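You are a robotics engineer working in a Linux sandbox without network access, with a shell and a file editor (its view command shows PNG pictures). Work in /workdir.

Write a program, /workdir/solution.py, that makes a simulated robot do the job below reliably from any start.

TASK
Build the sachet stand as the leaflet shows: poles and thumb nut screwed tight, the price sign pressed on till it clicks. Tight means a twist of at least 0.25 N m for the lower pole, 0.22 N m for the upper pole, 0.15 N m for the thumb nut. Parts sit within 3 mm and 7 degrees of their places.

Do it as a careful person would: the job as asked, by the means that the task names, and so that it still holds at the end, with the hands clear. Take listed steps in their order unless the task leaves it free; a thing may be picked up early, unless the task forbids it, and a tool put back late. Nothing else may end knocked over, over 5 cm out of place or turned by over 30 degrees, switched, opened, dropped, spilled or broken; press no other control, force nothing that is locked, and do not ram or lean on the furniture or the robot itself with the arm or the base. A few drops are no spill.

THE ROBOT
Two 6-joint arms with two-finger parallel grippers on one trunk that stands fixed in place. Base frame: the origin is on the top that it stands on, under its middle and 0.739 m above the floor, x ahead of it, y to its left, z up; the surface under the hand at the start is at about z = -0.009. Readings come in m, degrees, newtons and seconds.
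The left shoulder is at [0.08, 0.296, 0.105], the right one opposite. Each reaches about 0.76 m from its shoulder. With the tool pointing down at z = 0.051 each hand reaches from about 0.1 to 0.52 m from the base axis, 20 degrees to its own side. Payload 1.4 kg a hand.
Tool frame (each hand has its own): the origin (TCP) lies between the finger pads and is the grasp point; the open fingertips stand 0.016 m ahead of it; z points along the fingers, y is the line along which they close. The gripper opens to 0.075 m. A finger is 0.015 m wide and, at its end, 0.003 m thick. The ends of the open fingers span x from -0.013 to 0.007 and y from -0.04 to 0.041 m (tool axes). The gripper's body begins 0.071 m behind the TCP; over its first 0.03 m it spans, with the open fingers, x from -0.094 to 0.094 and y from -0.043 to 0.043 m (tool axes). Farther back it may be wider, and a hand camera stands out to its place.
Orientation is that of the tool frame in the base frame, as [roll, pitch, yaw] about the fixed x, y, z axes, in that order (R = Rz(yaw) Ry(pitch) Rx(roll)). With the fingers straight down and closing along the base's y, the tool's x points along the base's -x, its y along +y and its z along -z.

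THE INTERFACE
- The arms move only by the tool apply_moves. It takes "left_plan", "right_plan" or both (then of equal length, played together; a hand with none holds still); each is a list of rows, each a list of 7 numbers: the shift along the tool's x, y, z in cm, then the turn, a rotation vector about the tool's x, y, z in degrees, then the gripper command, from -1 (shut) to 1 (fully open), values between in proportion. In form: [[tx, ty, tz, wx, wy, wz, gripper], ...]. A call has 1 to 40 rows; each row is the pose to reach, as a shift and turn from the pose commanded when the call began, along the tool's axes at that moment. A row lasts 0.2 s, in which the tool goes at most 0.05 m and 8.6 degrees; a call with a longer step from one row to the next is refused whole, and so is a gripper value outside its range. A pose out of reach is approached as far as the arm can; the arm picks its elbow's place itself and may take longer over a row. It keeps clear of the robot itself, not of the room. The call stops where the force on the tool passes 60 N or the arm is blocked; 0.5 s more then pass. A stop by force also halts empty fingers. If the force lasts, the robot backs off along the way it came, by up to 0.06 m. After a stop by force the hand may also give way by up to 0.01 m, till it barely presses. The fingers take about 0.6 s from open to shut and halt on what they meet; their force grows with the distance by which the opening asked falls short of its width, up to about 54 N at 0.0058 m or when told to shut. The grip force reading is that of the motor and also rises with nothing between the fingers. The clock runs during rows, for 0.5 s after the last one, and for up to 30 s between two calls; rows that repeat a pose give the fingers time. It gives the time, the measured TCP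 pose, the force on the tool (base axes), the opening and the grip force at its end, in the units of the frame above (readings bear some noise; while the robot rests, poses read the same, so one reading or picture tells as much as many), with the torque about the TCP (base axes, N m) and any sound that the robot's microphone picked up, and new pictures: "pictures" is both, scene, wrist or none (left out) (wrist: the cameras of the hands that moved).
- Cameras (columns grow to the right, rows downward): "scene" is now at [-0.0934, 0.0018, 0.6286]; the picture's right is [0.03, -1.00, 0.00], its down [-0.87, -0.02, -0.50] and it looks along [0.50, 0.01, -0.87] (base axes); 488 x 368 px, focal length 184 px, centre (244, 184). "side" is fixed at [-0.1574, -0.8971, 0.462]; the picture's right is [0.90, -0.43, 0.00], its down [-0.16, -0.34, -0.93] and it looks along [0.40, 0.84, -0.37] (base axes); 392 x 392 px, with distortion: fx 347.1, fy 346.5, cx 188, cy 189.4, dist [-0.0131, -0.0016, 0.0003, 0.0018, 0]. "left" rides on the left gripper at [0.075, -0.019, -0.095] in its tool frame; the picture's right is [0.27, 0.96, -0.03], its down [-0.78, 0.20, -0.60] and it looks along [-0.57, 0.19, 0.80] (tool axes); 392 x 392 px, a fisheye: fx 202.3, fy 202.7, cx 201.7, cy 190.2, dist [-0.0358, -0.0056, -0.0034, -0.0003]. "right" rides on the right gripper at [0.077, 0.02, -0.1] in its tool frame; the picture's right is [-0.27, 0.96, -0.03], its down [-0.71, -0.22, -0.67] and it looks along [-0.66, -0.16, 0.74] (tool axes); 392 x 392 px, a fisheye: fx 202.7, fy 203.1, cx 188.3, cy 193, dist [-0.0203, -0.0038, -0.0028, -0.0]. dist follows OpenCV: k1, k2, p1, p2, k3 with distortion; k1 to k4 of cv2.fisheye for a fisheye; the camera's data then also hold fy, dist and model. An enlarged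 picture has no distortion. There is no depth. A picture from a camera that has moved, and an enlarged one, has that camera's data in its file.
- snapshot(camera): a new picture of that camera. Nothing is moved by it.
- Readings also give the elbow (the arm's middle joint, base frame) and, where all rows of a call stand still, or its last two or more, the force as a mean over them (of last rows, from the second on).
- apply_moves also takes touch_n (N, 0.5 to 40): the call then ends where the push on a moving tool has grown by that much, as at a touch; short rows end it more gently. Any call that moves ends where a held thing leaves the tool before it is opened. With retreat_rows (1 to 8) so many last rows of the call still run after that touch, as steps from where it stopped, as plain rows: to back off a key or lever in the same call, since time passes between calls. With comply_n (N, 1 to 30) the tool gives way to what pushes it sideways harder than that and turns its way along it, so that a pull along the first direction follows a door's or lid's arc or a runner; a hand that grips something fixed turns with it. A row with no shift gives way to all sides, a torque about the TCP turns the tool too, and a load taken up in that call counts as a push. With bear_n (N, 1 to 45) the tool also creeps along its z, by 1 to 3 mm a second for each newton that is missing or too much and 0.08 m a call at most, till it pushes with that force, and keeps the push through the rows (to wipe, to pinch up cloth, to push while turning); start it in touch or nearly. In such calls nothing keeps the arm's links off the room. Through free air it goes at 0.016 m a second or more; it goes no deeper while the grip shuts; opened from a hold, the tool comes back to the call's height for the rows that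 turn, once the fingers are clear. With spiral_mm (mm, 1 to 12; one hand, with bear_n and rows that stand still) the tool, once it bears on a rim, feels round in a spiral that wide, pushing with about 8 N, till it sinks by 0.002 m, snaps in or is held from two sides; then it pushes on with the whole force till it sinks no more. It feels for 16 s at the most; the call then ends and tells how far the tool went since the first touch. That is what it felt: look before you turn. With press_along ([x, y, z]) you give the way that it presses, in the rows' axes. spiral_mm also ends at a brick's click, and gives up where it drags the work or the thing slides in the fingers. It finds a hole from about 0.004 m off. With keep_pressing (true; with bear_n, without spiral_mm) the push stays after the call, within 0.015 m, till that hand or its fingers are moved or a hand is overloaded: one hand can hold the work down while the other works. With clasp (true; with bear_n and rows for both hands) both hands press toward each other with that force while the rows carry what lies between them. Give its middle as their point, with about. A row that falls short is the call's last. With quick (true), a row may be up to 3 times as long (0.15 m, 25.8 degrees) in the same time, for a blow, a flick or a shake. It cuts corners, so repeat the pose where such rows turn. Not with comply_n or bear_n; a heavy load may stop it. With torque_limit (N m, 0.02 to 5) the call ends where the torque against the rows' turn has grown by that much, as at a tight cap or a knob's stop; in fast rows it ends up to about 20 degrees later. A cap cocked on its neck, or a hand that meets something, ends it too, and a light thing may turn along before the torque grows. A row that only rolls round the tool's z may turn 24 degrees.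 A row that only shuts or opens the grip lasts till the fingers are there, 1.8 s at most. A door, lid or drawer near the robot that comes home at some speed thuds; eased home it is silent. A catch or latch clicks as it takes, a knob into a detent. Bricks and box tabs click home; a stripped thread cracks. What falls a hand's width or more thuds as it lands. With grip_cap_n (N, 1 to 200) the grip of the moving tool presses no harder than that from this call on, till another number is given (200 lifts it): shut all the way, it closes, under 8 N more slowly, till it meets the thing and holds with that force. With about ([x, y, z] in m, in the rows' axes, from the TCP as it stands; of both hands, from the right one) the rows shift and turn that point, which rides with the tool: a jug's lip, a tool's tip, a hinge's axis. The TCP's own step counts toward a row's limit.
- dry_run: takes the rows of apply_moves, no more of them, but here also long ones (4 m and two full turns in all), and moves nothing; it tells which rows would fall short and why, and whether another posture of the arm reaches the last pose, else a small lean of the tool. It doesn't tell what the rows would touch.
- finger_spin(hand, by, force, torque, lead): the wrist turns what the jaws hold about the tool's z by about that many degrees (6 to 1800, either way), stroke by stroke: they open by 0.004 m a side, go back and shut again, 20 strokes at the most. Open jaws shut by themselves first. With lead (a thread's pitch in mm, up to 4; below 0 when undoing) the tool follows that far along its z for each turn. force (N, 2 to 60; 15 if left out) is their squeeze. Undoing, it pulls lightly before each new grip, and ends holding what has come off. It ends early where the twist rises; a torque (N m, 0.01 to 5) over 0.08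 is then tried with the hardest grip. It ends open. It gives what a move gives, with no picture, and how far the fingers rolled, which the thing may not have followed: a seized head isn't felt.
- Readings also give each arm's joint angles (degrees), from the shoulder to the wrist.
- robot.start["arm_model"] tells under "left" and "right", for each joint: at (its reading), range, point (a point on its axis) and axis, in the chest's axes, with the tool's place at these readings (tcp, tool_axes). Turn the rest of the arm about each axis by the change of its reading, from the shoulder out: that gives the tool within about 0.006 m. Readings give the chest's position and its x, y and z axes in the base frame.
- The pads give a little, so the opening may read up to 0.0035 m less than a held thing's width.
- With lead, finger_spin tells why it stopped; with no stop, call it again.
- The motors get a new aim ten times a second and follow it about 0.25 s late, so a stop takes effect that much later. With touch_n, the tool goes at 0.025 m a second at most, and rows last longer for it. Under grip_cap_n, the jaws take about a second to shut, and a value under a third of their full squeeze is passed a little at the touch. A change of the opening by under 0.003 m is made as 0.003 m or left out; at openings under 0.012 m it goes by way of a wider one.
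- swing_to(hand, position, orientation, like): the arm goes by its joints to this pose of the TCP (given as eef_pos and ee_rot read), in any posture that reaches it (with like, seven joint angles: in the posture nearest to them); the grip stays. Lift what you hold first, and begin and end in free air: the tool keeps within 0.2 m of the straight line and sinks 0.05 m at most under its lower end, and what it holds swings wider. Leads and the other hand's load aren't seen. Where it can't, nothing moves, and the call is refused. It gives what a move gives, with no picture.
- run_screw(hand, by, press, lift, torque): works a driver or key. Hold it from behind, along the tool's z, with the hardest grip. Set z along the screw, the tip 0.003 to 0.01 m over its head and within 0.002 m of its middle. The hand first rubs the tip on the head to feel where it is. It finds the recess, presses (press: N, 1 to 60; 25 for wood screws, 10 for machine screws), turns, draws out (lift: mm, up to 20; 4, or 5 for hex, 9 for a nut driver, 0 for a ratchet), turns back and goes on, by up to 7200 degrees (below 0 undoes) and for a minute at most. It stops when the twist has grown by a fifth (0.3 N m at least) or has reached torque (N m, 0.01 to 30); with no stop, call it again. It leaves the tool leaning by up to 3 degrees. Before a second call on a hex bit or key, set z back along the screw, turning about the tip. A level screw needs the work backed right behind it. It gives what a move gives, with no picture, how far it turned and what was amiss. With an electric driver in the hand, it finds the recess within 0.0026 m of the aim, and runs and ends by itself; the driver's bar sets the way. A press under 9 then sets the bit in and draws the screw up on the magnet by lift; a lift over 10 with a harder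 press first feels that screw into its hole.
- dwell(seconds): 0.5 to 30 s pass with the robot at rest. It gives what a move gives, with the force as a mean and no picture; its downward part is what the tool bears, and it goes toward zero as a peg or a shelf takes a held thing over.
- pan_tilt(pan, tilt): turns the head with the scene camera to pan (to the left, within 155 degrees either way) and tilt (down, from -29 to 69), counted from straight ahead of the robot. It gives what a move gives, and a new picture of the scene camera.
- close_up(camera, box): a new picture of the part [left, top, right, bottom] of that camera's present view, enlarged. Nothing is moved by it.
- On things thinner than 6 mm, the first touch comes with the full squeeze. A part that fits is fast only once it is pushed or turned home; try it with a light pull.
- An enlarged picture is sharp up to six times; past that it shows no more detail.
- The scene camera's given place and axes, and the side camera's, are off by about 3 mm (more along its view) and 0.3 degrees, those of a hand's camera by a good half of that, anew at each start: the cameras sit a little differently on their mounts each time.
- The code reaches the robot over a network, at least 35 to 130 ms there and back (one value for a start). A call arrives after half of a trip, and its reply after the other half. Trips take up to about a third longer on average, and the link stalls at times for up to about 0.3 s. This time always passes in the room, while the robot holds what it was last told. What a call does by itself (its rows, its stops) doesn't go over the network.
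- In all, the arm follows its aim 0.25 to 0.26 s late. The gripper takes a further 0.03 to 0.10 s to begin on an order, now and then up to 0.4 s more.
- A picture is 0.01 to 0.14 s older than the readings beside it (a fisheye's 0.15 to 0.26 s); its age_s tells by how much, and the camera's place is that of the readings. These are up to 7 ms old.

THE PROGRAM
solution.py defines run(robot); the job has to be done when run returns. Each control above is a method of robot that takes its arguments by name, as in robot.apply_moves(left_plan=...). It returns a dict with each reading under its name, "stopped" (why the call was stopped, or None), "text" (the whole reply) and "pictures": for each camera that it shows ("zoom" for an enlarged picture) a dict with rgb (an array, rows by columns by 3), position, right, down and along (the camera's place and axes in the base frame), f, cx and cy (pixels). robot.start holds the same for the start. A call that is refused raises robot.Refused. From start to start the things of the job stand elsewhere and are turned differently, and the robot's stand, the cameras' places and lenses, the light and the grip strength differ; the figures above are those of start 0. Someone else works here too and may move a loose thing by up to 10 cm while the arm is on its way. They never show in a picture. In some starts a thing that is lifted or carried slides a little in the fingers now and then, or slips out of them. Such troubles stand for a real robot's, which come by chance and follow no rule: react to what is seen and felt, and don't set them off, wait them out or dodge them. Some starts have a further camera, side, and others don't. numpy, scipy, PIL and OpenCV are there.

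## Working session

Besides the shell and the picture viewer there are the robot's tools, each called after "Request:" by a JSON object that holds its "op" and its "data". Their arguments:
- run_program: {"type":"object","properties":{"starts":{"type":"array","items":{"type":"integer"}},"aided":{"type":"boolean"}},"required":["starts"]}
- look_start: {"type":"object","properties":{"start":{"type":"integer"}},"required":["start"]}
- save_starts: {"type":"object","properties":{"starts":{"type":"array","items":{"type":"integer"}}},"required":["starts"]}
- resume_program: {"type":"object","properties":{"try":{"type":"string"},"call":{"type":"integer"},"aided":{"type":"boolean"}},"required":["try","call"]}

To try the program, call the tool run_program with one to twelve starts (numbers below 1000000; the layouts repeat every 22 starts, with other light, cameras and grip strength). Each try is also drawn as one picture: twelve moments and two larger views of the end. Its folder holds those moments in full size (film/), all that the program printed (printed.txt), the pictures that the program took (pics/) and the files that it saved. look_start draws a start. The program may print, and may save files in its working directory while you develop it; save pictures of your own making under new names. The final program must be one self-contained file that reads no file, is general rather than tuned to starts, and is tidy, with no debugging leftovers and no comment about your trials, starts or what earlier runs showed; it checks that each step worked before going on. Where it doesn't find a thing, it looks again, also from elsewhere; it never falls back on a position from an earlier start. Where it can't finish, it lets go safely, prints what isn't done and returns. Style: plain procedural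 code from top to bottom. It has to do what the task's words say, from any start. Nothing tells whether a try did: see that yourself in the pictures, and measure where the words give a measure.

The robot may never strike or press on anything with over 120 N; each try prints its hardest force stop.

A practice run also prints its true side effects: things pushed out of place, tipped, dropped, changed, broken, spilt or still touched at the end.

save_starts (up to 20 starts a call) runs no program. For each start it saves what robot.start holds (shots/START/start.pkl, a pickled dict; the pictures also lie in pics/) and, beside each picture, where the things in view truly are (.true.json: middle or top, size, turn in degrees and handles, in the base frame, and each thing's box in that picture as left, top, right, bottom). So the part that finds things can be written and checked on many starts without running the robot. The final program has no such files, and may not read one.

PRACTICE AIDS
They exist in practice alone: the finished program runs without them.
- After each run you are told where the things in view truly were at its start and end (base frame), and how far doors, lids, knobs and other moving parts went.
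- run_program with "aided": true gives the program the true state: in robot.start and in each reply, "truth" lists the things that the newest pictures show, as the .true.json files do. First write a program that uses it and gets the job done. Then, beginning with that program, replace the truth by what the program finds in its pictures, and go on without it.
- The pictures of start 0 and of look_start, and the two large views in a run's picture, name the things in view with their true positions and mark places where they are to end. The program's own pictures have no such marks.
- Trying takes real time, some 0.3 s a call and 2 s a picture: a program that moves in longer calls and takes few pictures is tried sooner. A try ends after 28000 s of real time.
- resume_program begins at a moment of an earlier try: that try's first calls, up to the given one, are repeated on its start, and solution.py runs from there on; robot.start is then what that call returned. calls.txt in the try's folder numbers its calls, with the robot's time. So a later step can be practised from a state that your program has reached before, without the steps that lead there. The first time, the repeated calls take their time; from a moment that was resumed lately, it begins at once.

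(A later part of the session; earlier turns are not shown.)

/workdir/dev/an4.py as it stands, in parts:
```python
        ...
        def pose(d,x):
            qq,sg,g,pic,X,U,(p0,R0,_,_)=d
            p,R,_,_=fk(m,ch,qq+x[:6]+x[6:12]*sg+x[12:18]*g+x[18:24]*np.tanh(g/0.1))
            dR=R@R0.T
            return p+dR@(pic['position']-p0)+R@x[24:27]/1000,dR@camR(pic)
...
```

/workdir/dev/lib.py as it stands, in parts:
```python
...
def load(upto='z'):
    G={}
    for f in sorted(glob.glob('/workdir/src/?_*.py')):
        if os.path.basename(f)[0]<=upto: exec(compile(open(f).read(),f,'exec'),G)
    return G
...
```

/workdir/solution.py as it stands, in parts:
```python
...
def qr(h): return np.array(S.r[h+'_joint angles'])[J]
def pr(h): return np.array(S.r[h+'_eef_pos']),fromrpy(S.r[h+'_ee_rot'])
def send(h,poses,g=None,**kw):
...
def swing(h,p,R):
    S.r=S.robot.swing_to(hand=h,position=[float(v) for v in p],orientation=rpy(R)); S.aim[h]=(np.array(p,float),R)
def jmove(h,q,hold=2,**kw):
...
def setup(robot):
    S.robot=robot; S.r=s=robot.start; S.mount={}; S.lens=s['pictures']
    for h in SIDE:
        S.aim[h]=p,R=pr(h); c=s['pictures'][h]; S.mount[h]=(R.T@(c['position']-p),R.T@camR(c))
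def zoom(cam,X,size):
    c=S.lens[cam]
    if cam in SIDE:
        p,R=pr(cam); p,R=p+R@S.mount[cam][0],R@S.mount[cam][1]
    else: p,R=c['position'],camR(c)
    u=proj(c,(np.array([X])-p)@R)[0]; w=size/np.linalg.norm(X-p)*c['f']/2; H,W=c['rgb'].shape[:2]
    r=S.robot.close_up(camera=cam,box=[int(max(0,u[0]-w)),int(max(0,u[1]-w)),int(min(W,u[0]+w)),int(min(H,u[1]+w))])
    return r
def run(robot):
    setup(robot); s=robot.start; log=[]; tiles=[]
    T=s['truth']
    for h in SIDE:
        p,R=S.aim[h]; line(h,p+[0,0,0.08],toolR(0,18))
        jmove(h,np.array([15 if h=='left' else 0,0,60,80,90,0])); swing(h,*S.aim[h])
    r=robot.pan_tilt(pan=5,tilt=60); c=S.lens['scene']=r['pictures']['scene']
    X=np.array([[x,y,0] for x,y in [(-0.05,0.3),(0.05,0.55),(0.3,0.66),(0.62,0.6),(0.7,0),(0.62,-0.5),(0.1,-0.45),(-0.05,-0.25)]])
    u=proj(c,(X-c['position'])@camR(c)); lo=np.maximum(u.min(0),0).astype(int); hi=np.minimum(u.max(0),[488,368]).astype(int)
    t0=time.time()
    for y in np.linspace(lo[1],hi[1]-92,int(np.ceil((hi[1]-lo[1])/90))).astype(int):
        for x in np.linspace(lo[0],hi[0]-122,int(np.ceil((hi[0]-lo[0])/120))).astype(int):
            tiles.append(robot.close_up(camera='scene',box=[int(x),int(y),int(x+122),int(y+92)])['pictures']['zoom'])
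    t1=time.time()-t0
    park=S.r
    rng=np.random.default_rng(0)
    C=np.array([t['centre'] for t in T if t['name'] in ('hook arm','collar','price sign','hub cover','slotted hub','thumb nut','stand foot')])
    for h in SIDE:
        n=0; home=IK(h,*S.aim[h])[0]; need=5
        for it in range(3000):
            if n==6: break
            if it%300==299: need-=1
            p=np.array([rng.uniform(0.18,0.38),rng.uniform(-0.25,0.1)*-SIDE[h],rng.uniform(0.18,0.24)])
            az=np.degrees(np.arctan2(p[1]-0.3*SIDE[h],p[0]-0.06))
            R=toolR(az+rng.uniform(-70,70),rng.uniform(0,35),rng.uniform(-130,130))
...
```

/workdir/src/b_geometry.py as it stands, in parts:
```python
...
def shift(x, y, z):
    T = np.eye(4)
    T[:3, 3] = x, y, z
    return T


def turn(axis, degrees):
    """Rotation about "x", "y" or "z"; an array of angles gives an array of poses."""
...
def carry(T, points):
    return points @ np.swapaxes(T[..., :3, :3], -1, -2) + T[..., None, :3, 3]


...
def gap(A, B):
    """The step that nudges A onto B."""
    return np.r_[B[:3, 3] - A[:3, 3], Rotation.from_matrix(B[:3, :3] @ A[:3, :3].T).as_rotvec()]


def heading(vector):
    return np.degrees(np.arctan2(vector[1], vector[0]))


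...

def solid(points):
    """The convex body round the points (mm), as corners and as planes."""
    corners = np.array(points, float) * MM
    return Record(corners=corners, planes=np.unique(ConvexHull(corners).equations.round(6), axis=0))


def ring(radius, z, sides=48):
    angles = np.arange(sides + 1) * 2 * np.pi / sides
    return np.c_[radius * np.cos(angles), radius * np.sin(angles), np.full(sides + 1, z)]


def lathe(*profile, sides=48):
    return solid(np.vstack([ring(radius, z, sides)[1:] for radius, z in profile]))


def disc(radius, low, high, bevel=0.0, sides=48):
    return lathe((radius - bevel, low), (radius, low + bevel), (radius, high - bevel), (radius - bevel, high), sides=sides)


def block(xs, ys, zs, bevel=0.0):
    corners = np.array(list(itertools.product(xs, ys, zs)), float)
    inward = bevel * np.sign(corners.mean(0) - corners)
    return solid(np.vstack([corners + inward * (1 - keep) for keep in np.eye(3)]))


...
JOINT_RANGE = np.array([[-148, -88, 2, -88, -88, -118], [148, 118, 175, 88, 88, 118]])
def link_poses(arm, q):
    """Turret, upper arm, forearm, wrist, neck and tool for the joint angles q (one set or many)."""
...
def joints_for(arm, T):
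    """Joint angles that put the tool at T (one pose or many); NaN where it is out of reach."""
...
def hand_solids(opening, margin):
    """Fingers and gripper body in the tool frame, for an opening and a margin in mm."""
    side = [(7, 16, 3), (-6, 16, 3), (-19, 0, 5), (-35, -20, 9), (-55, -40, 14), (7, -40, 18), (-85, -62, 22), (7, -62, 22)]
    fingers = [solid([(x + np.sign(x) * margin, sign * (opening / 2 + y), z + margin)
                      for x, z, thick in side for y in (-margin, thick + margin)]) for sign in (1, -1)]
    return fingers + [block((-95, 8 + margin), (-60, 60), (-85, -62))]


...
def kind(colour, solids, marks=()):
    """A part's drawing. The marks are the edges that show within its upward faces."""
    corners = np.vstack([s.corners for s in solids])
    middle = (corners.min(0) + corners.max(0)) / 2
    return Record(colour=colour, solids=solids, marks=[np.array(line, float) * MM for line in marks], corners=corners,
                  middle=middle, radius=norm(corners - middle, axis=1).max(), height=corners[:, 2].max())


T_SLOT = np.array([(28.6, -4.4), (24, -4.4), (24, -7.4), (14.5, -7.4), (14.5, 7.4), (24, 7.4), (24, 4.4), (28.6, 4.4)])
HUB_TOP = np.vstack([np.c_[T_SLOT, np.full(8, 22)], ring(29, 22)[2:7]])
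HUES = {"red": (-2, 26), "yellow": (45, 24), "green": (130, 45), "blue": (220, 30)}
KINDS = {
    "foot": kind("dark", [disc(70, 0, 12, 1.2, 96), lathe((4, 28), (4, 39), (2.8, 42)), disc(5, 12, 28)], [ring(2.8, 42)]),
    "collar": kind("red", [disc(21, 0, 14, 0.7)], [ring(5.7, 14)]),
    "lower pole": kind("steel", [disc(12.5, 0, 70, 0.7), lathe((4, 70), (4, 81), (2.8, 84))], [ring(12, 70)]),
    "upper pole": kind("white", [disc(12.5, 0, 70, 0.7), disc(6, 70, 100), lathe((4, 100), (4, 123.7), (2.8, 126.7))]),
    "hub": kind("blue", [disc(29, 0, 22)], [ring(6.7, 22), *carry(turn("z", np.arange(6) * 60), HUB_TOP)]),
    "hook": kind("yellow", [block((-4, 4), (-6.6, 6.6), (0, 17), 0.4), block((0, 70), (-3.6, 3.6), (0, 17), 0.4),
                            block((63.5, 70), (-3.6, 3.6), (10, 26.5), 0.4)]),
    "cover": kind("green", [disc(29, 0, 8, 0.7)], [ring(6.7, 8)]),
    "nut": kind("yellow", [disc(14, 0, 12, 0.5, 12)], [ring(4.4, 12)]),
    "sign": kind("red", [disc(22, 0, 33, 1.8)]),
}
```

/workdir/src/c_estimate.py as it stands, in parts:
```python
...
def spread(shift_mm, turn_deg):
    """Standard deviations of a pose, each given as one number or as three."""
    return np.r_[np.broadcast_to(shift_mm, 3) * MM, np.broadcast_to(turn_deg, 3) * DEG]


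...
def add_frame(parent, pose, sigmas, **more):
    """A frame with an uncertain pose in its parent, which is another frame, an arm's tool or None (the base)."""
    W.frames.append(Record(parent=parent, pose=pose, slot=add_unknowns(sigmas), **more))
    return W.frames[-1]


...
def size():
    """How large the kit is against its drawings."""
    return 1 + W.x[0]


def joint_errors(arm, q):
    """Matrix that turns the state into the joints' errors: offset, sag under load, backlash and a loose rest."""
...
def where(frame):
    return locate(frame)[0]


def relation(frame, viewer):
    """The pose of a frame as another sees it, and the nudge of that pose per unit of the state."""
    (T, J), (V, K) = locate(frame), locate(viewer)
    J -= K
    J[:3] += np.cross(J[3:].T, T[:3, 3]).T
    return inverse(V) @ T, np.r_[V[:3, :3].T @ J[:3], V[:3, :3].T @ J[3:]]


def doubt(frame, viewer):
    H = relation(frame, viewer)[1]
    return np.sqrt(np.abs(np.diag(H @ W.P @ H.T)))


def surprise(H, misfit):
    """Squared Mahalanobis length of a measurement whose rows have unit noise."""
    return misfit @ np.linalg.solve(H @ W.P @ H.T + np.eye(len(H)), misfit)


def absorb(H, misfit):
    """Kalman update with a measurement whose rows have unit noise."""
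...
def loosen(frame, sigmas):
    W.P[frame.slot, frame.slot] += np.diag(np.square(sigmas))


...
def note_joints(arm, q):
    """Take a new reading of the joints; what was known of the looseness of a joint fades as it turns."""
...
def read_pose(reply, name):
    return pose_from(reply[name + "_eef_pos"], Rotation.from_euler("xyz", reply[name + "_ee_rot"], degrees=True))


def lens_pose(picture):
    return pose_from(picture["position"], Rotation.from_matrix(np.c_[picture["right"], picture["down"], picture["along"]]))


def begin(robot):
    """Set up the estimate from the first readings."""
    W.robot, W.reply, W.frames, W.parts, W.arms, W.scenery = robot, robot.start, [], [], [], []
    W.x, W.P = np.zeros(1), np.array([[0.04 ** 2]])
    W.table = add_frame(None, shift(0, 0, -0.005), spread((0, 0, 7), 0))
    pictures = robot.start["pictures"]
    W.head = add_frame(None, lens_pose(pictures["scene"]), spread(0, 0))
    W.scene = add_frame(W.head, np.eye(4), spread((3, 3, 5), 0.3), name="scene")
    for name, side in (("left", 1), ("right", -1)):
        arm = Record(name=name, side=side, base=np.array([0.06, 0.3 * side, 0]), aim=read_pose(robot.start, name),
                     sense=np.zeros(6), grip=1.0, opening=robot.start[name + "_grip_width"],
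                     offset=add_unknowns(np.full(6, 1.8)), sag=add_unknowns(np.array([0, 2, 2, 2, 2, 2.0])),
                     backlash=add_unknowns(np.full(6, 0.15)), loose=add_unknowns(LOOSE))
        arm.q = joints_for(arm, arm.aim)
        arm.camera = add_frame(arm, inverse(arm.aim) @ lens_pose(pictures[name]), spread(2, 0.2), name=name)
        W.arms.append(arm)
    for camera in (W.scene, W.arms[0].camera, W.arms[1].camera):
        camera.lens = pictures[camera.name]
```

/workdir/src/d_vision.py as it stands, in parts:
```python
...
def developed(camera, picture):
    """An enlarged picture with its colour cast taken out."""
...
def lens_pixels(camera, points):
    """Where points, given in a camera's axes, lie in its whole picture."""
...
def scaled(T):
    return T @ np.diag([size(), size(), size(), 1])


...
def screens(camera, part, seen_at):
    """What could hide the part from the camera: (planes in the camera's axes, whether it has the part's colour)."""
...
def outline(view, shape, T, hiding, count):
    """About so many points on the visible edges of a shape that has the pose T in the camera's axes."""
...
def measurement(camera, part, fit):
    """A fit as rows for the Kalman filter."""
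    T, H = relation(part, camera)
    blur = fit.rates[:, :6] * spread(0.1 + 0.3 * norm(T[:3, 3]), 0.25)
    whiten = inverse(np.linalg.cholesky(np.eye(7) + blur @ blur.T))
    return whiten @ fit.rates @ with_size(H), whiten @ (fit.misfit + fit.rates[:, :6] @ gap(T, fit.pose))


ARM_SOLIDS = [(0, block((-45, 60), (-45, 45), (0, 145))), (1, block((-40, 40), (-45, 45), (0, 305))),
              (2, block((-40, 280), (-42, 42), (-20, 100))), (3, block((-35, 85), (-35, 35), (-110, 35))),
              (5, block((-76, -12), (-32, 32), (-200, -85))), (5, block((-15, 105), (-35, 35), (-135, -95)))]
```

```bash
cd /workdir && python - <<'E'
s=open('src/b_geometry.py').read()
s=s.replace('''def solid(points):
    """The convex body round the points (mm), as corners and as planes."""
    corners = np.array(points, float) * MM
    return Record(corners=corners, planes=np.unique(ConvexHull(corners).equations.round(6), axis=0))
''','''def solid(points, turned=False):
    """The convex body round the points (mm): its corners, its planes and its bounds."""
    corners = np.array(points, float) * MM
    return Record(corners=corners, planes=np.unique(ConvexHull(corners).equations.round(6), axis=0), turned=turned,
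                  middle=(corners.min(0) + corners.max(0)) / 2, half=np.ptp(corners, axis=0) / 2)
''')
s=s.replace("for radius, z in profile]))","for radius, z in profile]), turned=True)")
s=s.replace("[(28.6, -4.4), (24, -4.4), (24, -7.4), (14.5, -7.4), (14.5, 7.4), (24, 7.4), (24, 4.4), (28.6, 4.4)]","[(28.7, -4.05), (23.8, -4.05), (23.8, -6.85), (15.3, -6.85), (15.3, 6.85), (23.8, 6.85), (23.8, 4.05), (28.7, 4.05)]")
s=s.replace("[disc(21, 0, 14, 0.7)], [ring(5.7, 14)]","[disc(21, 0, 14, 0.85)], [ring(5.45, 14)]")
s=s.replace("[disc(12.5, 0, 70, 0.7), lathe((4, 70), (4, 81), (2.8, 84))], [ring(12, 70)]","[disc(12.5, 0, 72.5, 0.4), lathe((4, 72.5), (4, 81), (2.8, 84))], [ring(12, 72.5)]")
s=s.replace("ring(6.7, 22)","ring(6.8, 22)").replace("[disc(29, 0, 8, 0.7)], [ring(6.7, 8)]","[disc(29, 0, 8, 0.85)], [ring(6.8, 8)]")
s=s.replace("(0, 17), 0.4","(0, 17.8), 0.4").replace("(-3.6, 3.6)","(-3.75, 3.75)").replace("disc(22, 0, 33, 1.8)","lathe((21.5, 0), (22.2, 0.7), (22.2, 31.1), (20.3, 33))")
open('src/b_geometry.py','w').write(s)
E
cat >> src/d_vision.py <<'E'
NEEDED = {"dark": 0.2, "steel": 0.3, "white": 0.3, "blue": 0.38}


def judge(view, part, play=None, draws=0):
    """Measure a part in a picture. True if it is there, False if it is not, None if the picture can't tell."""
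    play = part.play if play is None else play
    fit = match(view, part, play, draws)
    if fit is None or fit.share < 0.25:
        return None
    if fit.support < NEEDED.get(part.kind.colour, 0.45):
        return False
    H, misfit = measurement(view.camera, part, fit)
    if surprise(H, misfit) > 22:
        before = W.P.copy()
        loosen(part, play)
        if surprise(H, misfit) > 45:
            W.P = before
            return False
    absorb(H, misfit)
    return True


def close_up(camera, points, margin):
    """An enlarged picture round points given in the camera's axes, or None if they are out of its view."""
    if np.median(points[:, 2] / norm(points, axis=1)) < 0.5:
        return None
    pixels, whole = lens_pixels(camera, points), np.array(camera.lens["rgb"].shape[1::-1])
    border = margin * camera.lens["f"] / norm(points.mean(0))
    middle, half = (pixels.min(0) + pixels.max(0)) / 2, np.maximum(np.ptp(pixels, axis=0) / 2 + border, whole / 12)
    if (middle < 0).any() or (middle > whole).any():
        return None
    box = np.r_[np.maximum(middle - half, 0), np.minimum(middle + half, whole)].astype(int).tolist()
    return developed(camera, W.robot.close_up(camera=camera.name, box=box)["pictures"]["zoom"])


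def in_sight(camera, part):
    """The share of a part's edges that nothing known hides from the camera."""
    T = relation(part, camera)[0]
    middle = carry(scaled(T), part.kind.middle[None])[0]
    if middle[2] < 0.5 * norm(middle):
        return 0
    blank = Record(f=200, centre=np.array([350, 350]), rgb=np.empty((700, 700, 0)))
    return outline(blank, part.kind, T, screens(camera, part, T), 60).share


def look(camera, part, play=None, draws=0):
    """Take a picture of a part and measure it; the answer is that of judge."""
    if in_sight(camera, part) < 0.25:
        return None
    margin = 3 * MM + 2.5 * max(doubt(part, camera)[:2].max(), (part.play if play is None else play)[:3].max())
    view = close_up(camera, carry(scaled(relation(part, camera)[0]), part.kind.corners), margin)
    return view and judge(view, part, play, draws)
E
cat > src/f_motion.py <<'E'


# ---------------------------------------------------------------- moving

def beads(link, start, end, radius, count):
    return [(link, *point, radius) for point in np.linspace(start, end, count)]


def finger_beads():
    rows = [(13, -3, 2, 3), (8, -8, 3, 3), (2, -13, 4, 3.2), (-6, -19, 4, 4), (-16, -26, 4, 5.5), (-28, -35, 4, 7.5), (-44, -50, 4, 10)]
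    return np.array([(x, radius * 0.7 - 0.6, z, radius) for z, back, count, radius in rows for x in np.linspace(7 - radius, back, count)]) * MM


FINGER_BEADS = finger_beads()
ARM_BEADS = np.array(
    beads(1, (0, 0, 70), (0, 0, 264), 55, 5) + beads(2, (30, 0, 45), (245, 0, 60), 52, 6) + beads(3, (0, 0, -40), (0, 0, -74), 44, 2)
    + beads(3, (35, 0, -70), (60, 0, -70), 40, 2) + beads(5, (-44, 0, -170), (-44, 0, -105), 35, 4)
    + beads(5, (0, 0, -125), (60, 0, -118), 16, 4) + beads(5, (88, -18, -110), (88, 18, -110), 23, 2)
    + [bead for x in (-84, -57, -30, -4) for bead in beads(5, (x, -44, -73), (x, 44, -73), 17, 5)])
FRICTION = np.array([0.3, 0.7, 0.95, 0.75, 0.8, 0.55])


def obstacles(arm, spared):
    """Everything that this arm must not touch, as (pose, body, growth)."""
    bodies = [(where(W.table) @ T, body, 1) for T, body in W.scenery]
    bodies += [(where(part), body, size()) for part in W.parts for body in part.kind.solids
               if part.found and part.parent is not arm and not any(part is other for other in spared)]
    other = other_arm(arm)
    links = link_poses(other, true_joints(other, other.q))
    return bodies + [(links[k], body, 1) for k, body in ARM_SOLIDS + [(5, body) for body in hand_solids(75, 3)]]


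def clearance(arm, q, bodies, opening=None, load=True):
    """The least distance from the arm, and what it holds, to the bodies and to the table for each set of true joint angles."""
    links = link_poses(arm, np.atleast_2d(q))
    finger = FINGER_BEADS + [0, (arm.opening if opening is None else opening) / 2, 0, 0]
    hand = [finger, finger * [1, -1, 1, 1]]
    for part in W.parts:
        if part.parent is arm and load:
            points = carry(scaled(part.pose), part.kind.corners[::max(3, len(part.kind.corners) // 24) | 1])
            hand.append(np.c_[points, np.zeros(len(points))])
    hand = np.vstack(hand)
    groups = [(k, ARM_BEADS[ARM_BEADS[:, 0] == k, 1:] * MM) for k in (1, 2, 3, 5)] + [(5, hand)]
    points = np.concatenate([carry(links[k], group[:, :3]) for k, group in groups], axis=1)
    radii = np.concatenate([group[:, 3] for _, group in groups])
    nearest = np.full(points.shape[:2], np.inf)
    for T, body, growth in bodies:
        off = np.abs((points - T[:3, 3]) @ T[:3, :3] - body.middle * growth)
        if body.turned:
            off[..., 0], off[..., 1] = np.hypot(off[..., 0], off[..., 1]), 0
        off -= body.half * growth
        nearest = np.minimum(nearest, norm(np.maximum(off, 0), axis=2) + np.minimum(off.max(2), 0))
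    return (nearest - radii).min(1), (points[..., 2] - radii).min(1) - W.table.pose[2, 3]


def other_arm(arm):
    return W.arms[arm is W.arms[0]]


def true_joints(arm, q):
    return q + joint_errors(arm, q) @ W.x


def read_joints(arm, q):
    """What the motors read when the joints truly stand at q."""
    return q - joint_errors(arm, q) @ W.x


def order(control, **arguments):
    """Run one of the robot's controls and take in its readings."""
    W.reply = getattr(W.robot, control)(**arguments)
    for arm in W.arms:
        note_joints(arm, joints_for(arm, read_pose(W.reply, arm.name)))
        arm.opening = W.reply[arm.name + "_grip_width"]
    return W.reply


def send(arm, aims, **options):
    """Command the tool through these poses, one a row. False if the robot stopped on the way."""
    aims = list(aims)
    while aims:
        steps = [gap(np.eye(4), inverse(arm.aim) @ T) for T in aims[:40]]
        steps = list(itertools.takewhile(lambda step: norm(step[3:]) < 150 * DEG, steps))
        rows = [[*(step[:3] * 100).tolist(), *(step[3:] / DEG).tolist(), arm.grip] for step in steps]
        arm.aim, aims = aims[len(rows) - 1], aims[len(rows):]
        if order("apply_moves", **{arm.name + "_plan": rows}, **options)["stopped"]:
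            arm.aim = read_pose(W.reply, arm.name)
            return False
    return True


def between(arm, start, end, stride, swivel):
    """Joint angles from start (left out) to end, such that the tool goes so far (m, degrees) at most from one to the next."""
    tools = link_poses(arm, np.linspace(start, end, 13))[5]
    steps = np.array([gap(A, B) for A, B in zip(tools, tools[1:])])
    count = 12 * max(norm(steps[:, :3], axis=1).max() / stride, norm(steps[:, 3:], axis=1).max() / (swivel * DEG))
    return np.linspace(start, end, int(max(count, np.abs(end - start).max() / (1.5 * swivel))) + 2)[1:]


def follow(arm, path, rest=1, **options):
    """Lead the motors along a path of joint angles, aiming as far ahead of it as their friction holds them back."""
    lead, last, aims = joints_for(arm, arm.aim) - arm.q, arm.q, []
    for q in path:
        going = np.abs(q - last) > 0.08
        lead, last = np.where(going, np.where(q > last, arm.lead[1], arm.lead[0]), lead), np.where(going, q, last)
        aims.append(np.clip(q + lead, *JOINT_RANGE))
    return send(arm, link_poses(arm, np.array(aims + aims[-1:] * rest))[5], **options)


def raised(arm, q, height):
    up = joints_for(arm, shift(0, 0, height) @ link_poses(arm, q)[5])
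    return np.clip(up, JOINT_RANGE[0] + 3, JOINT_RANGE[1] - 3) if height else q


def route(arm, goal, spared=()):
    """A way for the true joint angles to the goal that keeps clear of everything, or None."""
    start, bodies, random = true_joints(arm, arm.q), obstacles(arm, spared), np.random.default_rng(0)
    ends = np.minimum(np.minimum(*clearance(arm, np.array([start, goal]), bodies)) - 1 * MM, 25 * MM)
    heights = sorted(itertools.product((0, 0.04, 0.1, 0.2), repeat=2), key=sum)
    for attempt in range(120):
        first, last = heights[attempt % len(heights)]
        stops = [start, raised(arm, start, first), raised(arm, goal, last), goal]
        if attempt >= len(heights):
            tucked = np.array([0, random.uniform(-35, 10), random.uniform(55, 110), random.uniform(50, 85), 0, 0])
            stops[2:2] = [tucked + stop * [1, 0, 0, 0, 0, 1] for stop in stops[1:3]]
        if np.isnan(stops).any():
            continue
        stops = [start] + [b for a, b in zip(stops, stops[1:]) if np.abs(a - b).max() > 0]
        path = np.vstack([start] + [between(arm, a, b, 0.02, 8) for a, b in zip(stops, stops[1:])])
        tips = link_poses(arm, path)[5][:, :3, 3]
        wanted = np.minimum(ends[0] + 0.2 * norm(tips - tips[0], axis=1), ends[1] + 0.2 * norm(tips - tips[-1], axis=1))
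        if (np.minimum(*clearance(arm, path, bodies)) >= np.minimum(wanted, 22 * MM)).all():
            return stops
    return None


def travel(arm, goal, spared=(), rest=3):
    """Bring the arm through free air to these true joint angles."""
    stops = route(arm, goal, spared)
    if stops is None:
        return False
    stops = [read_joints(arm, stop) for stop in stops]
    return follow(arm, np.vstack([between(arm, a, b, 0.032, 5) for a, b in zip([arm.q] + stops[1:], stops[1:] or stops)]), rest)


def parking(arm):
    return np.array([-15.0 if arm.side > 0 else 0.0, 0, 60, 80, 0, 0])


def add_part(name, pose):
    W.parts.append(add_frame(W.table, pose, spread((6, 6, 0.2), (0.1, 0.1, 6)), name=name, kind=KINDS[name], found=True, play=LYING))
    return W.parts[-1]


LYING = spread((2, 2, 0), (0, 0, 3))


def calibrate(arm, views):
    """Look at the coloured parts from very different postures, which shows the errors of the arm and of its camera."""
    random, done = np.random.default_rng(1), [true_joints(arm, arm.q)]
    parts = [part for part in W.parts if part.found and part.kind.colour in HUES and part.name != "nut"]
    places = np.array([where(part)[:3, 3] for part in parts])
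    q = random.uniform([-80, -20, 60, 20, -45, -110], [5, 40, 125, 85, 45, 110], (3000, 6)) * [arm.side, 1, 1, 1, 1, 1]
    tools = link_poses(arm, q)[5]
    seen = carry(inverse(tools @ arm.camera.pose), places)
    distance = norm(seen, axis=2)
    good = (seen[..., 2] > 0.7 * distance) & (seen[..., 1] < -0.05 * distance) & (distance < 0.42)
    keep = np.argsort(-np.minimum(good.sum(1), 4) * (tools[:, 2, 3] > 0.1), kind="stable")[:250]
    keep = keep[np.minimum(*clearance(arm, q[keep], obstacles(arm, ()))) > 0.055]
    for _ in range(3 * views):
        novelty = np.min([norm((q[keep] - other) * [1, 2, 1, 1, 1.5, 0.6], axis=1) for other in done], axis=0)
        best = keep[np.argmax(novelty * np.minimum(good[keep].sum(1), 4))]
        keep = keep[keep != best]
        if len(done) <= views and travel(arm, q[best]):
            done.append(q[best])
            for k in sorted(np.flatnonzero(good[best]), key=lambda k: (parts[k].name == "hook", distance[best, k]))[:4]:
                look(arm.camera, parts[k], draws=8 * (len(done) < 4))
E
cat > dev/wrap.py <<'E'

# ======== development wrapper ========
import pickle as _pk, time as _time, traceback as _tb, os as _os
np.set_printoptions(precision=2, suppress=True, linewidth=170)
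D = Record(calls=0, log=None, truth={}, fits=0, events=[], t0=_time.time())
NAMES={'stand foot':'foot','collar':'collar','slotted hub':'hub','hook arm':'hook','hub cover':'cover','lower pole':'lower pole','upper pole':'upper pole','thumb nut':'nut','price sign':'sign'}
def dbg(*a):
    if D.log is None: D.log = open('dbg.txt', 'w')
    print('[%d]' % D.calls, *a, file=D.log, flush=True)
_STD = ('t:', 'left_', 'right_', 'chest', 'head', 'left joints', 'right joints')
class Spy:
    def __init__(self, robot):
        self._r, self.start, self.Refused = robot, robot.start, robot.Refused
    def __getattr__(self, name):
        def call(**kw):
            try: r = getattr(self._r, name)(**kw)
            except self.Refused as e:
                dbg('REFUSED', name, e); raise
            D.calls += 1
            if name not in ('close_up', 'snapshot', 'dry_run'):
                h = kw.get('hand') or ('left' if 'left_plan' in kw else 'right')
                extra = [l for l in r['text'].split('\n') if not l.startswith(_STD)]
                dbg('  ', name, {k: (len(v) if 'plan' in k else np.round(v, 2).tolist() if not isinstance(v, str) else v) for k, v in kw.items()}, 't', r['t'], r[h + '_eef_pos'], 'F', r[h + '_contact_force'], 'M', r[h + '_ft_torque'], 'w', r[h + '_grip_width'], r[h + '_grip_force'], *extra)
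                D.events.append(('move', D.calls, {k: v for k, v in r.items() if k not in ('pictures', 'text', 'truth')}, {a.name: a.aim for a in W.arms}, name, kw))
            if r.get('truth'): D.last = r['truth']
            return r
        return call
_match = match
def match(view, part, play, draws=0):
    fit = _match(view, part, play, draws)
    if fit is None:
        dbg('fit', view.camera.name, part.name, None); return fit
    H, m = measurement(view.camera, part, fit)
    g = gap(relation(part, view.camera)[0], fit.pose)
    txt = '%s %s sup %.2f sh %.2f sur %.0f' % (view.camera.name, part.name, fit.support, fit.share, surprise(H, m))
    dbg('fit', txt, 'mm', np.round(g[:3] / MM, 1), 'deg', np.round(g[3:] / DEG, 1))
    D.events.append(('fit', D.calls, view.camera.name, [p is part for p in W.parts].index(True) if any(p is part for p in W.parts) else -1, fit.pose, fit.rates, fit.misfit, fit.support, fit.share, size()))
    if view.rgb.shape[1] < 500:
        im = np.clip(view.rgb * 1.3, 0, 255).astype(np.uint8)[..., ::-1].copy()
        for u, w in zip(fit.edges.pixels, fit.weight):
            cv2.circle(im, tuple(np.round(u * 16).astype(int).tolist()), 12, (255, 255, 255) if w > 0.3 else (255, 0, 255), -1, cv2.LINE_AA, 4)
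        cv2.putText(im, '%d %s' % (D.calls, txt), (2, 12), 0, 0.42, (0, 255, 255), 1, cv2.LINE_AA)
        D.fits += 1; cv2.imwrite('fit_%04d_%03d.jpg' % (D.calls, D.fits % 1000), im)
    return fit
def checkpoint(name):
    robot, W.robot = W.robot, None
    _pk.dump((D.calls, dict(vars(W))), open('ck_%s.pkl' % name, 'wb')); W.robot = robot
    dbg('CHECKPOINT', name); print('ck', name, D.calls, end='; ')
def restore(robot, path):
    D.base, state = _pk.load(open(path, 'rb')); vars(W).update(state); W.robot = robot; D.calls = D.base
    for p in W.parts: p.kind = KINDS[p.name]
def truth(name=None, camera='scene'):
    T = W.robot.snapshot(camera=camera).get('truth', [])
    return [t for t in T if name is None or NAMES.get(t['name']) in name]
def tell(*names):
    for t in truth(names): dbg('TRUTH', t['name'], t['centre'], 'yaw', t['yaw'], 'tilt', t['tilt'], t['foot_top_z'])
def tpose(t, sc):
    k = KINDS[NAMES[t['name']]]; R = turn('z', t['yaw'])
    if t['tilt'] > 45: return shift(*t['centre'][:2], 0.0125 * sc) @ R @ turn('y', 90) @ shift(0, 0, -k.middle[2] * sc)
    return shift(*t['centre'][:2], 0) @ R @ shift(-k.middle[0] * sc, 0, 0)
def compare(T):
    for p in W.parts:
        c = carry(scaled(where(p)), p.kind.middle[None])[0]
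        t = min([t for t in T if NAMES.get(t['name']) == p.name], key=lambda t: norm(c - t['centre']), default=None)
        if t and p.found: dbg('CMP', p.name, np.round((c - t['centre']) / MM, 1), 'yaw %.0f/%.0f' % (heading(where(p)[:, 0]), t['yaw']), 'tilt', t['tilt'])
def aided_survey():
    for arm in W.arms:
        arm.lead = np.array([-FRICTION, FRICTION])
        up = raised(arm, arm.q, 0.1)
        follow(arm, np.vstack([between(arm, arm.q, up, 0.03, 5), between(arm, up, parking(arm), 0.03, 5)]))
    r = order('pan_tilt', pan=5, tilt=60); W.head.pose = lens_pose(r['pictures']['scene']); T = r['truth']
    sc = [t['size'][0] / 0.14 for t in T if t['name'] == 'stand foot'][0]
    for t in T:
        if t['name'] in NAMES: add_part(NAMES[t['name']], tpose(t, sc))
        elif 'leaflet' in t['name']: W.scenery.append((shift(*t['centre'][:2], 0.128) @ turn('z', t['yaw'] + 90) @ turn('y', 35), block((-5, 150), (-205, 205), (-160, 160))))
        else: W.scenery.append((shift(*t['centre'][:2], 0), disc(t['size'][0] * 500, 0, t['size'][2] * 1000)))
    W.scenery.append((np.eye(4), disc(55, 0, 700)))
    for p in W.parts: look(W.scene, p, draws=6)
    for arm in W.arms:
        order('swing_to', hand=arm.name, position=arm.aim[:3, 3].tolist(), orientation=Rotation.from_matrix(arm.aim[:3, :3]).as_euler('xyz', degrees=True).tolist())
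    return T
_run = globals().get('run')
def run(robot):
    try: experiment(Spy(robot))
    except Exception: print(_tb.format_exc()[-700:]); dbg(_tb.format_exc())
    _pk.dump(D.events, open('events.pkl', 'wb')); print('calls', D.calls, 'real s', round(_time.time() - D.t0))
E
cat > build.sh <<'E'
#!/bin/bash
# usage: build.sh [experiment file]
cd /workdir
if [ -z "$1" ]; then cat src/?_*.py > solution.py; else cat src/?_*.py dev/wrap.py "$@" > solution.py; fi
python -m py_compile solution.py && wc -l solution.py
E
chmod +x build.sh
cat > dev/e1.py <<'E'
def experiment(robot):
    begin(robot); T = aided_survey(); checkpoint('survey')
    for arm in W.arms:
        calibrate(arm, 12); compare(T)
        dbg('size', size(), 'table', W.table.pose[2, 3], 'off', W.x[arm.offset], 'sag', W.x[arm.sag], 'bl', W.x[arm.backlash])
        if arm.side > 0: travel(arm, parking(arm))
    checkpoint('cal')
    q = joints_for(arm, arm.aim)
    vis = sorted([p for p in W.parts if p.kind.colour in HUES and in_sight(arm.camera, p) > 0.9], key=lambda p: norm(relation(p, arm.camera)[0][:3, 3]))[:2]
    for d in [0.25] * 11 + [-0.25] * 14 + [0.25] * 11:
        q = q + d; send(arm, [link_poses(arm, q)[5]] * 2)
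        dbg('HYS', q - arm.q, arm.q)
        for p in vis: look(arm.camera, p)
E
./build.sh dev/e1.py
```

```text
861 solution.py
```

Request:
{"op": "run_program", "data": {"starts": [6,7], "aided": true}}

```text
start 6: the program ran to its end; ended at 223 s after 248 calls; force stops 0; side effects: none; picture: runs/008_start6/film.png
truly, at the start (base frame, m): stand foot middle [0.353, -0.087, 0.013], turned 174.0 degrees; collar middle [0.466, 0.035, -0.001], turned -162.0 degrees; slotted hub middle [0.168, -0.355, 0.003], turned 28.0 degrees; hook arm middle [0.165, 0.036, 0.005], turned 169.0 degrees; hook arm middle [0.204, -0.039, 0.005], turned 69.0 degrees; hook arm middle [0.452, -0.192, 0.005], turned -76.0 degrees; hook arm middle [0.179, 0.149, 0.005], turned 54.0 degrees; hook arm middle [0.324, 0.369, 0.005], turned -85.0 degrees; hook arm middle [0.361, 0.083, 0.005], turned -72.0 degrees; hub cover middle [0.221, -0.208, -0.005], turned 27.0 degrees; lower pole middle [0.437, 0.177, 0.004], turned 137.0 degrees; upper pole middle [0.368, -0.227, 0.059], turned -92.0 degrees; thumb nut middle [0.283, 0.107, -0.003], turned 143.0 degrees; price sign middle [0.517, 0.229, 0.009], turned -167.0 degrees; rosette middle [0.419, -0.432, -0.001], turned -60.0 degrees; rosette middle [0.254, -0.433, -0.001], turned -112.0 degrees
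truly, at the end (base frame, m): stand foot middle [0.353, -0.087, 0.013], turned 174.0 degrees; collar middle [0.466, 0.035, -0.001], turned -162.0 degrees; slotted hub middle [0.168, -0.355, 0.003], turned 28.0 degrees; hook arm middle [0.165, 0.036, 0.005], turned 169.0 degrees; hook arm middle [0.204, -0.039, 0.005], turned 69.0 degrees; hook arm middle [0.452, -0.192, 0.005], turned -76.0 degrees; hook arm middle [0.179, 0.149, 0.005], turned 54.0 degrees; hook arm middle [0.324, 0.369, 0.005], turned -85.0 degrees; hook arm middle [0.361, 0.083, 0.005], turned -72.0 degrees; hub cover middle [0.221, -0.208, -0.005], turned 27.0 degrees; lower pole middle [0.437, 0.177, 0.004], turned 137.0 degrees; upper pole middle [0.368, -0.227, 0.059], turned -92.0 degrees; thumb nut middle [0.283, 0.107, -0.003], turned 143.0 degrees; price sign middle [0.517, 0.229, 0.009], turned -167.0 degrees; sachet stand leaflet middle [0.621, -0.061, 0.118], turned -98.0 degrees; plug-in bulb middle [0.179, -0.423, 0.0], turned -99.0 degrees
ck survey 18; ck cal 140; calls 248 real s 158

start 7: the program ran to its end; ended at 201 s after 232 calls; force stops 0; side effects: none; picture: runs/008_start7/film.png
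truly, at the start (base frame, m): stand foot middle [0.359, 0.176, 0.013], turned 102.0 degrees; collar middle [0.422, 0.326, -0.001], turned -143.0 degrees; slotted hub middle [0.203, -0.013, 0.003], turned -167.0 degrees; hook arm middle [0.213, 0.136, 0.005], turned 148.0 degrees; hook arm middle [0.499, -0.07, 0.005], turned -92.0 degrees; hook arm middle [0.371, 0.433, 0.005], turned 83.0 degrees; hook arm middle [0.424, 0.476, 0.005], turned 128.0 degrees; hook arm middle [0.156, 0.222, 0.005], turned 155.0 degrees; hook arm middle [0.087, 0.46, 0.005], turned -22.0 degrees; hub cover middle [0.372, -0.142, -0.004], turned 43.0 degrees; lower pole middle [0.325, 0.306, 0.005], turned -38.0 degrees; upper pole middle [0.44, 0.01, 0.058], turned -50.0 degrees; thumb nut middle [0.371, -0.023, -0.002], turned -79.0 degrees; price sign middle [0.44, 0.576, 0.009], turned 141.0 degrees; rosette middle [0.451, -0.269, 0.0], turned -99.0 degrees; rosette middle [0.408, -0.352, 0.0], turned -146.0 degrees
truly, at the end (base frame, m): stand foot middle [0.359, 0.176, 0.013], turned 102.0 degrees; collar middle [0.422, 0.326, -0.001], turned -143.0 degrees; slotted hub middle [0.203, -0.013, 0.003], turned -167.0 degrees; hook arm middle [0.213, 0.136, 0.005], turned 148.0 degrees; hook arm middle [0.499, -0.07, 0.005], turned -92.0 degrees; hook arm middle [0.371, 0.433, 0.005], turned 83.0 degrees; hook arm middle [0.424, 0.476, 0.005], turned 128.0 degrees; hook arm middle [0.156, 0.222, 0.005], turned 155.0 degrees; hook arm middle [0.087, 0.46, 0.005], turned -22.0 degrees; hub cover middle [0.372, -0.142, -0.004], turned 43.0 degrees; lower pole middle [0.325, 0.306, 0.005], turned -38.0 degrees; upper pole middle [0.44, 0.01, 0.058], turned -50.0 degrees; thumb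 nut middle [0.371, -0.023, -0.002], turned -79.0 degrees; price sign middle [0.44, 0.576, 0.009], turned 141.0 degrees; plug-in bulb middle [0.319, -0.206, 0.001], turned -46.0 degrees; rosette middle [0.407, -0.22, 0.0], turned -107.0 degrees
ck survey 19; ck cal 124; calls 232 real s 143
```

```bash
cd /workdir && f=runs/008_start7/dbg.txt; grep -E "fit (scene|left)" $f | cut -c1-100 | head -42; grep -E "CMP|size" $f | tail -16; grep size runs/008_start6/dbg.txt; grep HYS $f | cut -c1-50 | head -27
```

```text
[4] fit scene foot sup 0.68 sh 1.00 sur 4 mm [ 2.9  3.4 -6. ] deg [  0.3  -5.6 -10.2]
[5] fit scene collar sup 0.90 sh 1.00 sur 1 mm [ 1.6  2.5 -2.4] deg [0.3 2.  3.4]
[6] fit scene hub sup 0.74 sh 1.00 sur 1 mm [ 0.9  0.5 -1.4] deg [0.  0.2 0.1]
[7] fit scene hook sup 0.88 sh 1.00 sur 2 mm [ 1.2  0.6 -2.8] deg [ 0.2 -0.3 -0.3]
[8] fit scene hook sup 0.88 sh 1.00 sur 2 mm [ 0.4  0.5 -0.1] deg [0.1 0.1 0.3]
[9] fit scene hook sup 0.89 sh 1.00 sur 0 mm [-0.4  1.4  1.5] deg [-0.6 -0.6 -0.1]
[10] fit scene hook sup 0.87 sh 1.00 sur 2 mm [-0.5  0.8  0.9] deg [ 0.5 -1.1 -0.1]
[11] fit scene hook sup 0.87 sh 1.00 sur 1 mm [ 0.5  0.4 -0.5] deg [-0.  -0.1  0.1]
[12] fit scene hook sup 0.90 sh 0.44 sur 0 mm [ 2.2  0.9 -2.8] deg [0.2 0.  0.3]
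[13] fit scene cover sup 0.81 sh 1.00 sur 0 mm [ 0.6  0.  -0.2] deg [ 0.1 -1.  -1.9]
[14] fit scene lower pole sup 0.76 sh 1.00 sur 1 mm [ 1.  -0.5  0.9] deg [0.2 0.2 0.6]
[15] fit scene upper pole sup 0.63 sh 1.00 sur 5 mm [ 0.3  2.6 -7.7] deg [ -0.3  -5.7 -10.2]
[16] fit scene nut sup 0.73 sh 1.00 sur 3 mm [ 0.9 -0.6  4.7] deg [-0.7 -1.3 -2.7]
[17] fit scene sign sup 0.75 sh 0.58 sur 1 mm [ 1.4  0.8 -3.1] deg [0.1 2.2 3.4]
[21] fit left collar sup 0.86 sh 1.00 sur 4 mm [ 14.3 -17.   -7. ] deg [2.4 0.9 2.6]
[22] fit left sign sup 0.78 sh 1.00 sur 7 mm [-2.9 -1.  -6.6] deg [ 6.7  5.6 -5. ]
[23] fit left hook sup 0.83 sh 1.00 sur 2 mm [-0.3 -0.   1.4] deg [-0.2  1.   0.3]
[24] fit left hook sup 0.83 sh 1.00 sur 1 mm [ 0.  -0.   0.1] deg [-0.   0.1  0.1]
[26] fit left collar sup 0.79 sh 1.00 sur 13 mm [-3.   2.4 -4.7] deg [-5.7 -4.8  2.9]
[27] fit left sign sup 0.69 sh 0.98 sur 6 mm [ 1.3  1.8 -1.8] deg [-5.5 -5.2  3.4]
[28] fit left hook sup 0.80 sh 0.97 sur 1 mm [ 0.4  0.3 -1.4] deg [ 0.2 -0.2  0.3]
[29] fit left hook sup 0.82 sh 0.96 sur 3 mm [-0.1 -0.3 -0.9] deg [-0.2 -0.1  0.2]
[31] fit left hub sup 0.68 sh 1.00 sur 3 mm [-4.9 -2.9 -2.6] deg [ 0.4 -0.2 -0.2]
[32] fit left cover sup 0.72 sh 1.00 sur 1 mm [-0.6  0.1 -1.1] deg [ 0.5 -0.   0.7]
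[33] fit left hook sup 0.83 sh 1.00 sur 1 mm [0.1 0.3 0.1] deg [-0.2 -0.  -0.2]
[35] fit left hub sup 0.74 sh 1.00 sur 1 mm [-0.1  0.2  0.9] deg [ 0.1 -0.1 -0.2]
[36] fit left hook sup 0.83 sh 1.00 sur 3 mm [1.  0.5 0.2] deg [ 0.3 -0.3  0. ]
[37] fit left hook sup 0.82 sh 1.00 sur 3 mm [ 0.2 -0.2  0.1] deg [ 0.4 -0.2 -0.2]
[39] fit left collar sup 0.79 sh 0.82 sur 2 mm [-1.4 -2.2 -0.5] deg [ 0.2 -0.4  0.2]
[40] fit left sign sup 0.75 sh 1.00 sur 1 mm [0.7 0.  0.1] deg [ 0.2 -0.  -0.2]
[41] fit left hook sup 0.83 sh 1.00 sur 1 mm [-0.3  0.3  0.1] deg [ 0.  -0.1 -0.1]
[42] fit left hook sup 0.85 sh 1.00 sur 1 mm [-0.   0.1 -0.2] deg [ 0.   0.1 -0. ]
[45] fit left hub sup 0.68 sh 1.00 sur 2 mm [ 1.9 -0.1 -0.7] deg [ 0.2  0.5 -0.1]
[46] fit left hook sup 0.79 sh 1.00 sur 3 mm [-0.   0.8 -0.4] deg [ 0.  -0.1 -0.1]
[47] fit left hook sup 0.84 sh 1.00 sur 3 mm [-0.6  0.3  0.5] deg [-0.2  0.2  0.1]
[49] fit left collar sup 0.87 sh 1.00 sur 3 mm [-0.6 -1.9 -3.3] deg [ 0.1  0.1 -0.3]
[50] fit left hook sup 0.73 sh 1.00 sur 3 mm [-0.1  0.3  1. ] deg [-0.3 -0.3 -0.1]
[51] fit left hook sup 0.81 sh 1.00 sur 2 mm [ 0.1  0.3 -0.2] deg [ 0.  -0.2  0. ]
[53] fit left collar sup 0.83 sh 1.00 sur 1 mm [ 1.1  0.5 -0.5] deg [-0.2 -0.7  0.7]
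[54] fit left hook sup 0.85 sh 1.00 sur 1 mm [ 0.1 -0.2  0.4] deg [ 0.1 -0.1  0.2]
[55] fit left hook sup 0.85 sh 1.00 sur 1 mm [-0.1 -0.2 -0. ] deg [-0.  -0.1  0. ]
[56] fit left hook sup 0.86 sh 1.00 sur 1 mm [ 0.1 -0.   0. ] deg [ 0.1 -0.2  0.1]
[72] size 1.0380178982891892 table -0.00368727962931936 off [ 1.61 -0.99 -0.1  -0.72 -5.05 -2.2 ] sag [ 0.    1.57  0.38  2.66  1.58 -0.  ] bl [-0.07 -0.04  0.   -0.04 -0.11  0.  ]
[124] CMP foot [ 0.6 -8.5  2.3] yaw 110/102 tilt 0
[124] CMP collar [ 3.7 -9.5  1.5] yaw -151/-143 tilt 0
[124] CMP hub [-3.8 -5.   2.1] yaw -169/-167 tilt 0
[124] CMP hook [-0.2 -5.5  2.1] yaw 147/148 tilt 0
[124] CMP hook [ -4.4 -12.4   2.1] yaw -94/-92 tilt 0
[124] CMP hook [ 5.9 -9.   2.4] yaw 82/83 tilt 0
[124] CMP hook [ 7.3 -9.9  2.2] yaw 127/128 tilt 0
[124] CMP hook [ 2.1 -3.3  2.3] yaw 153/155 tilt 0
[124] CMP hook [ 6.2 -2.   2.2] yaw -24/-22 tilt 0
[124] CMP cover [-6.8 -9.7  1.6] yaw 42/43 tilt 0
[124] CMP lower pole [ 4.5 -8.6  1.4] yaw -35/-38 tilt 90
[124] CMP upper pole [ -4.  -10.9   1.5] yaw -50/-50 tilt 0
[124] CMP nut [-3.4 -9.3  1.7] yaw -77/-79 tilt 0
[124] CMP sign [ 9.9 -9.8  1.7] yaw 140/141 tilt 0
[124] size 1.042911993988288 table -0.006578451352852101 off [-1.54  0.28 -0.99  3.42 -2.13 -3.81] sag [0.   0.33 2.72 2.41 0.5  0.  ] bl [-0.18 -0.09 -0.   -0.1  -0.13 -0.09]
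[79] size 1.0699154412174152 table -0.009545360100372461 off [0.51 0.4  0.27 3.35 1.52 4.07] sag [0.   0.03 0.31 1.03 1.42 0.  ] bl [-0.17 -0.14 -0.12 -0.07 -0.13 -0.03]
[140] size 1.062441906932552 table -0.005191243586594671 off [ 0.57 -0.98  0.69  0.07  1.97  0.15] sag [ 0.    1.72 -0.71  2.07  0.44  0.  ] bl [-0.09 -0.    0.02 -0.06 -0.07 -0.05]
[125] HYS [-0.13  0.96 -0.02  0.4   0.88 -0.48] [ 
[128] HYS [ 0.05  0.89  0.12  0.48  0.81 -0.35] [ 
[131] HYS [0.1  1.1  0.34 0.73 0.83 0.01] [  34.97
[134] HYS [0.27 0.98 0.55 0.46 0.97 0.26] [  35.05
[137] HYS [ 0.34  1.26 -0.05  0.64  0.92  0.49] [ 
[140] HYS [0.52 1.29 0.09 0.78 0.88 0.62] [  35.3 
[143] HYS [0.47 1.13 0.33 0.66 0.81 0.4 ] [ 35.6  
[146] HYS [0.36 1.27 0.28 0.71 1.02 0.64] [ 35.96 
[149] HYS [ 0.41  1.37 -0.11  0.89  0.85  0.86] [ 
[152] HYS [0.43 1.12 0.13 0.66 1.   0.85] [ 36.39 
[155] HYS [0.33 0.57 0.33 0.26 1.06 0.65] [ 36.74 
[158] HYS [ 0.14  0.34  0.08 -0.06  0.82  0.33] [ 
[161] HYS [-0.01  0.14 -0.2  -0.27  0.6   0.02] [ 
[164] HYS [-0.05 -0.14 -0.33 -0.45  0.39 -0.23] [ 
[167] HYS [-0.25 -0.38 -0.58 -0.63  0.16 -0.47] [ 
[170] HYS [-0.34 -0.52 -0.9  -0.53 -0.01 -0.64] [ 
[173] HYS [-0.32 -0.78 -0.72 -0.47 -0.29 -0.83] [ 
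[176] HYS [-0.41 -1.14 -0.66 -0.64 -0.48 -0.54] [ 
[179] HYS [-0.42 -1.24 -0.53 -0.68 -0.67 -0.67] [ 
[182] HYS [-0.46 -1.28 -0.69 -0.18 -0.73 -0.51] [ 
[185] HYS [-0.28 -1.44 -0.63 -0.38 -0.88 -0.7 ] [ 
[188] HYS [-0.35 -1.04 -0.33 -0.03 -0.86 -0.54] [ 
[191] HYS [-0.35 -1.32 -0.52 -0.27 -0.9  -0.78] [ 
[194] HYS [-0.5  -1.62 -0.46 -0.65 -0.58 -0.53] [ 
[197] HYS [-0.46 -1.67 -0.4  -0.63 -0.55 -0.67] [ 
[200] HYS [-0.22 -1.29 -0.06 -0.23 -0.32 -0.41] [ 
[203] HYS [-0.02 -1.1   0.24  0.01 -0.17 -0.22] [ 
```

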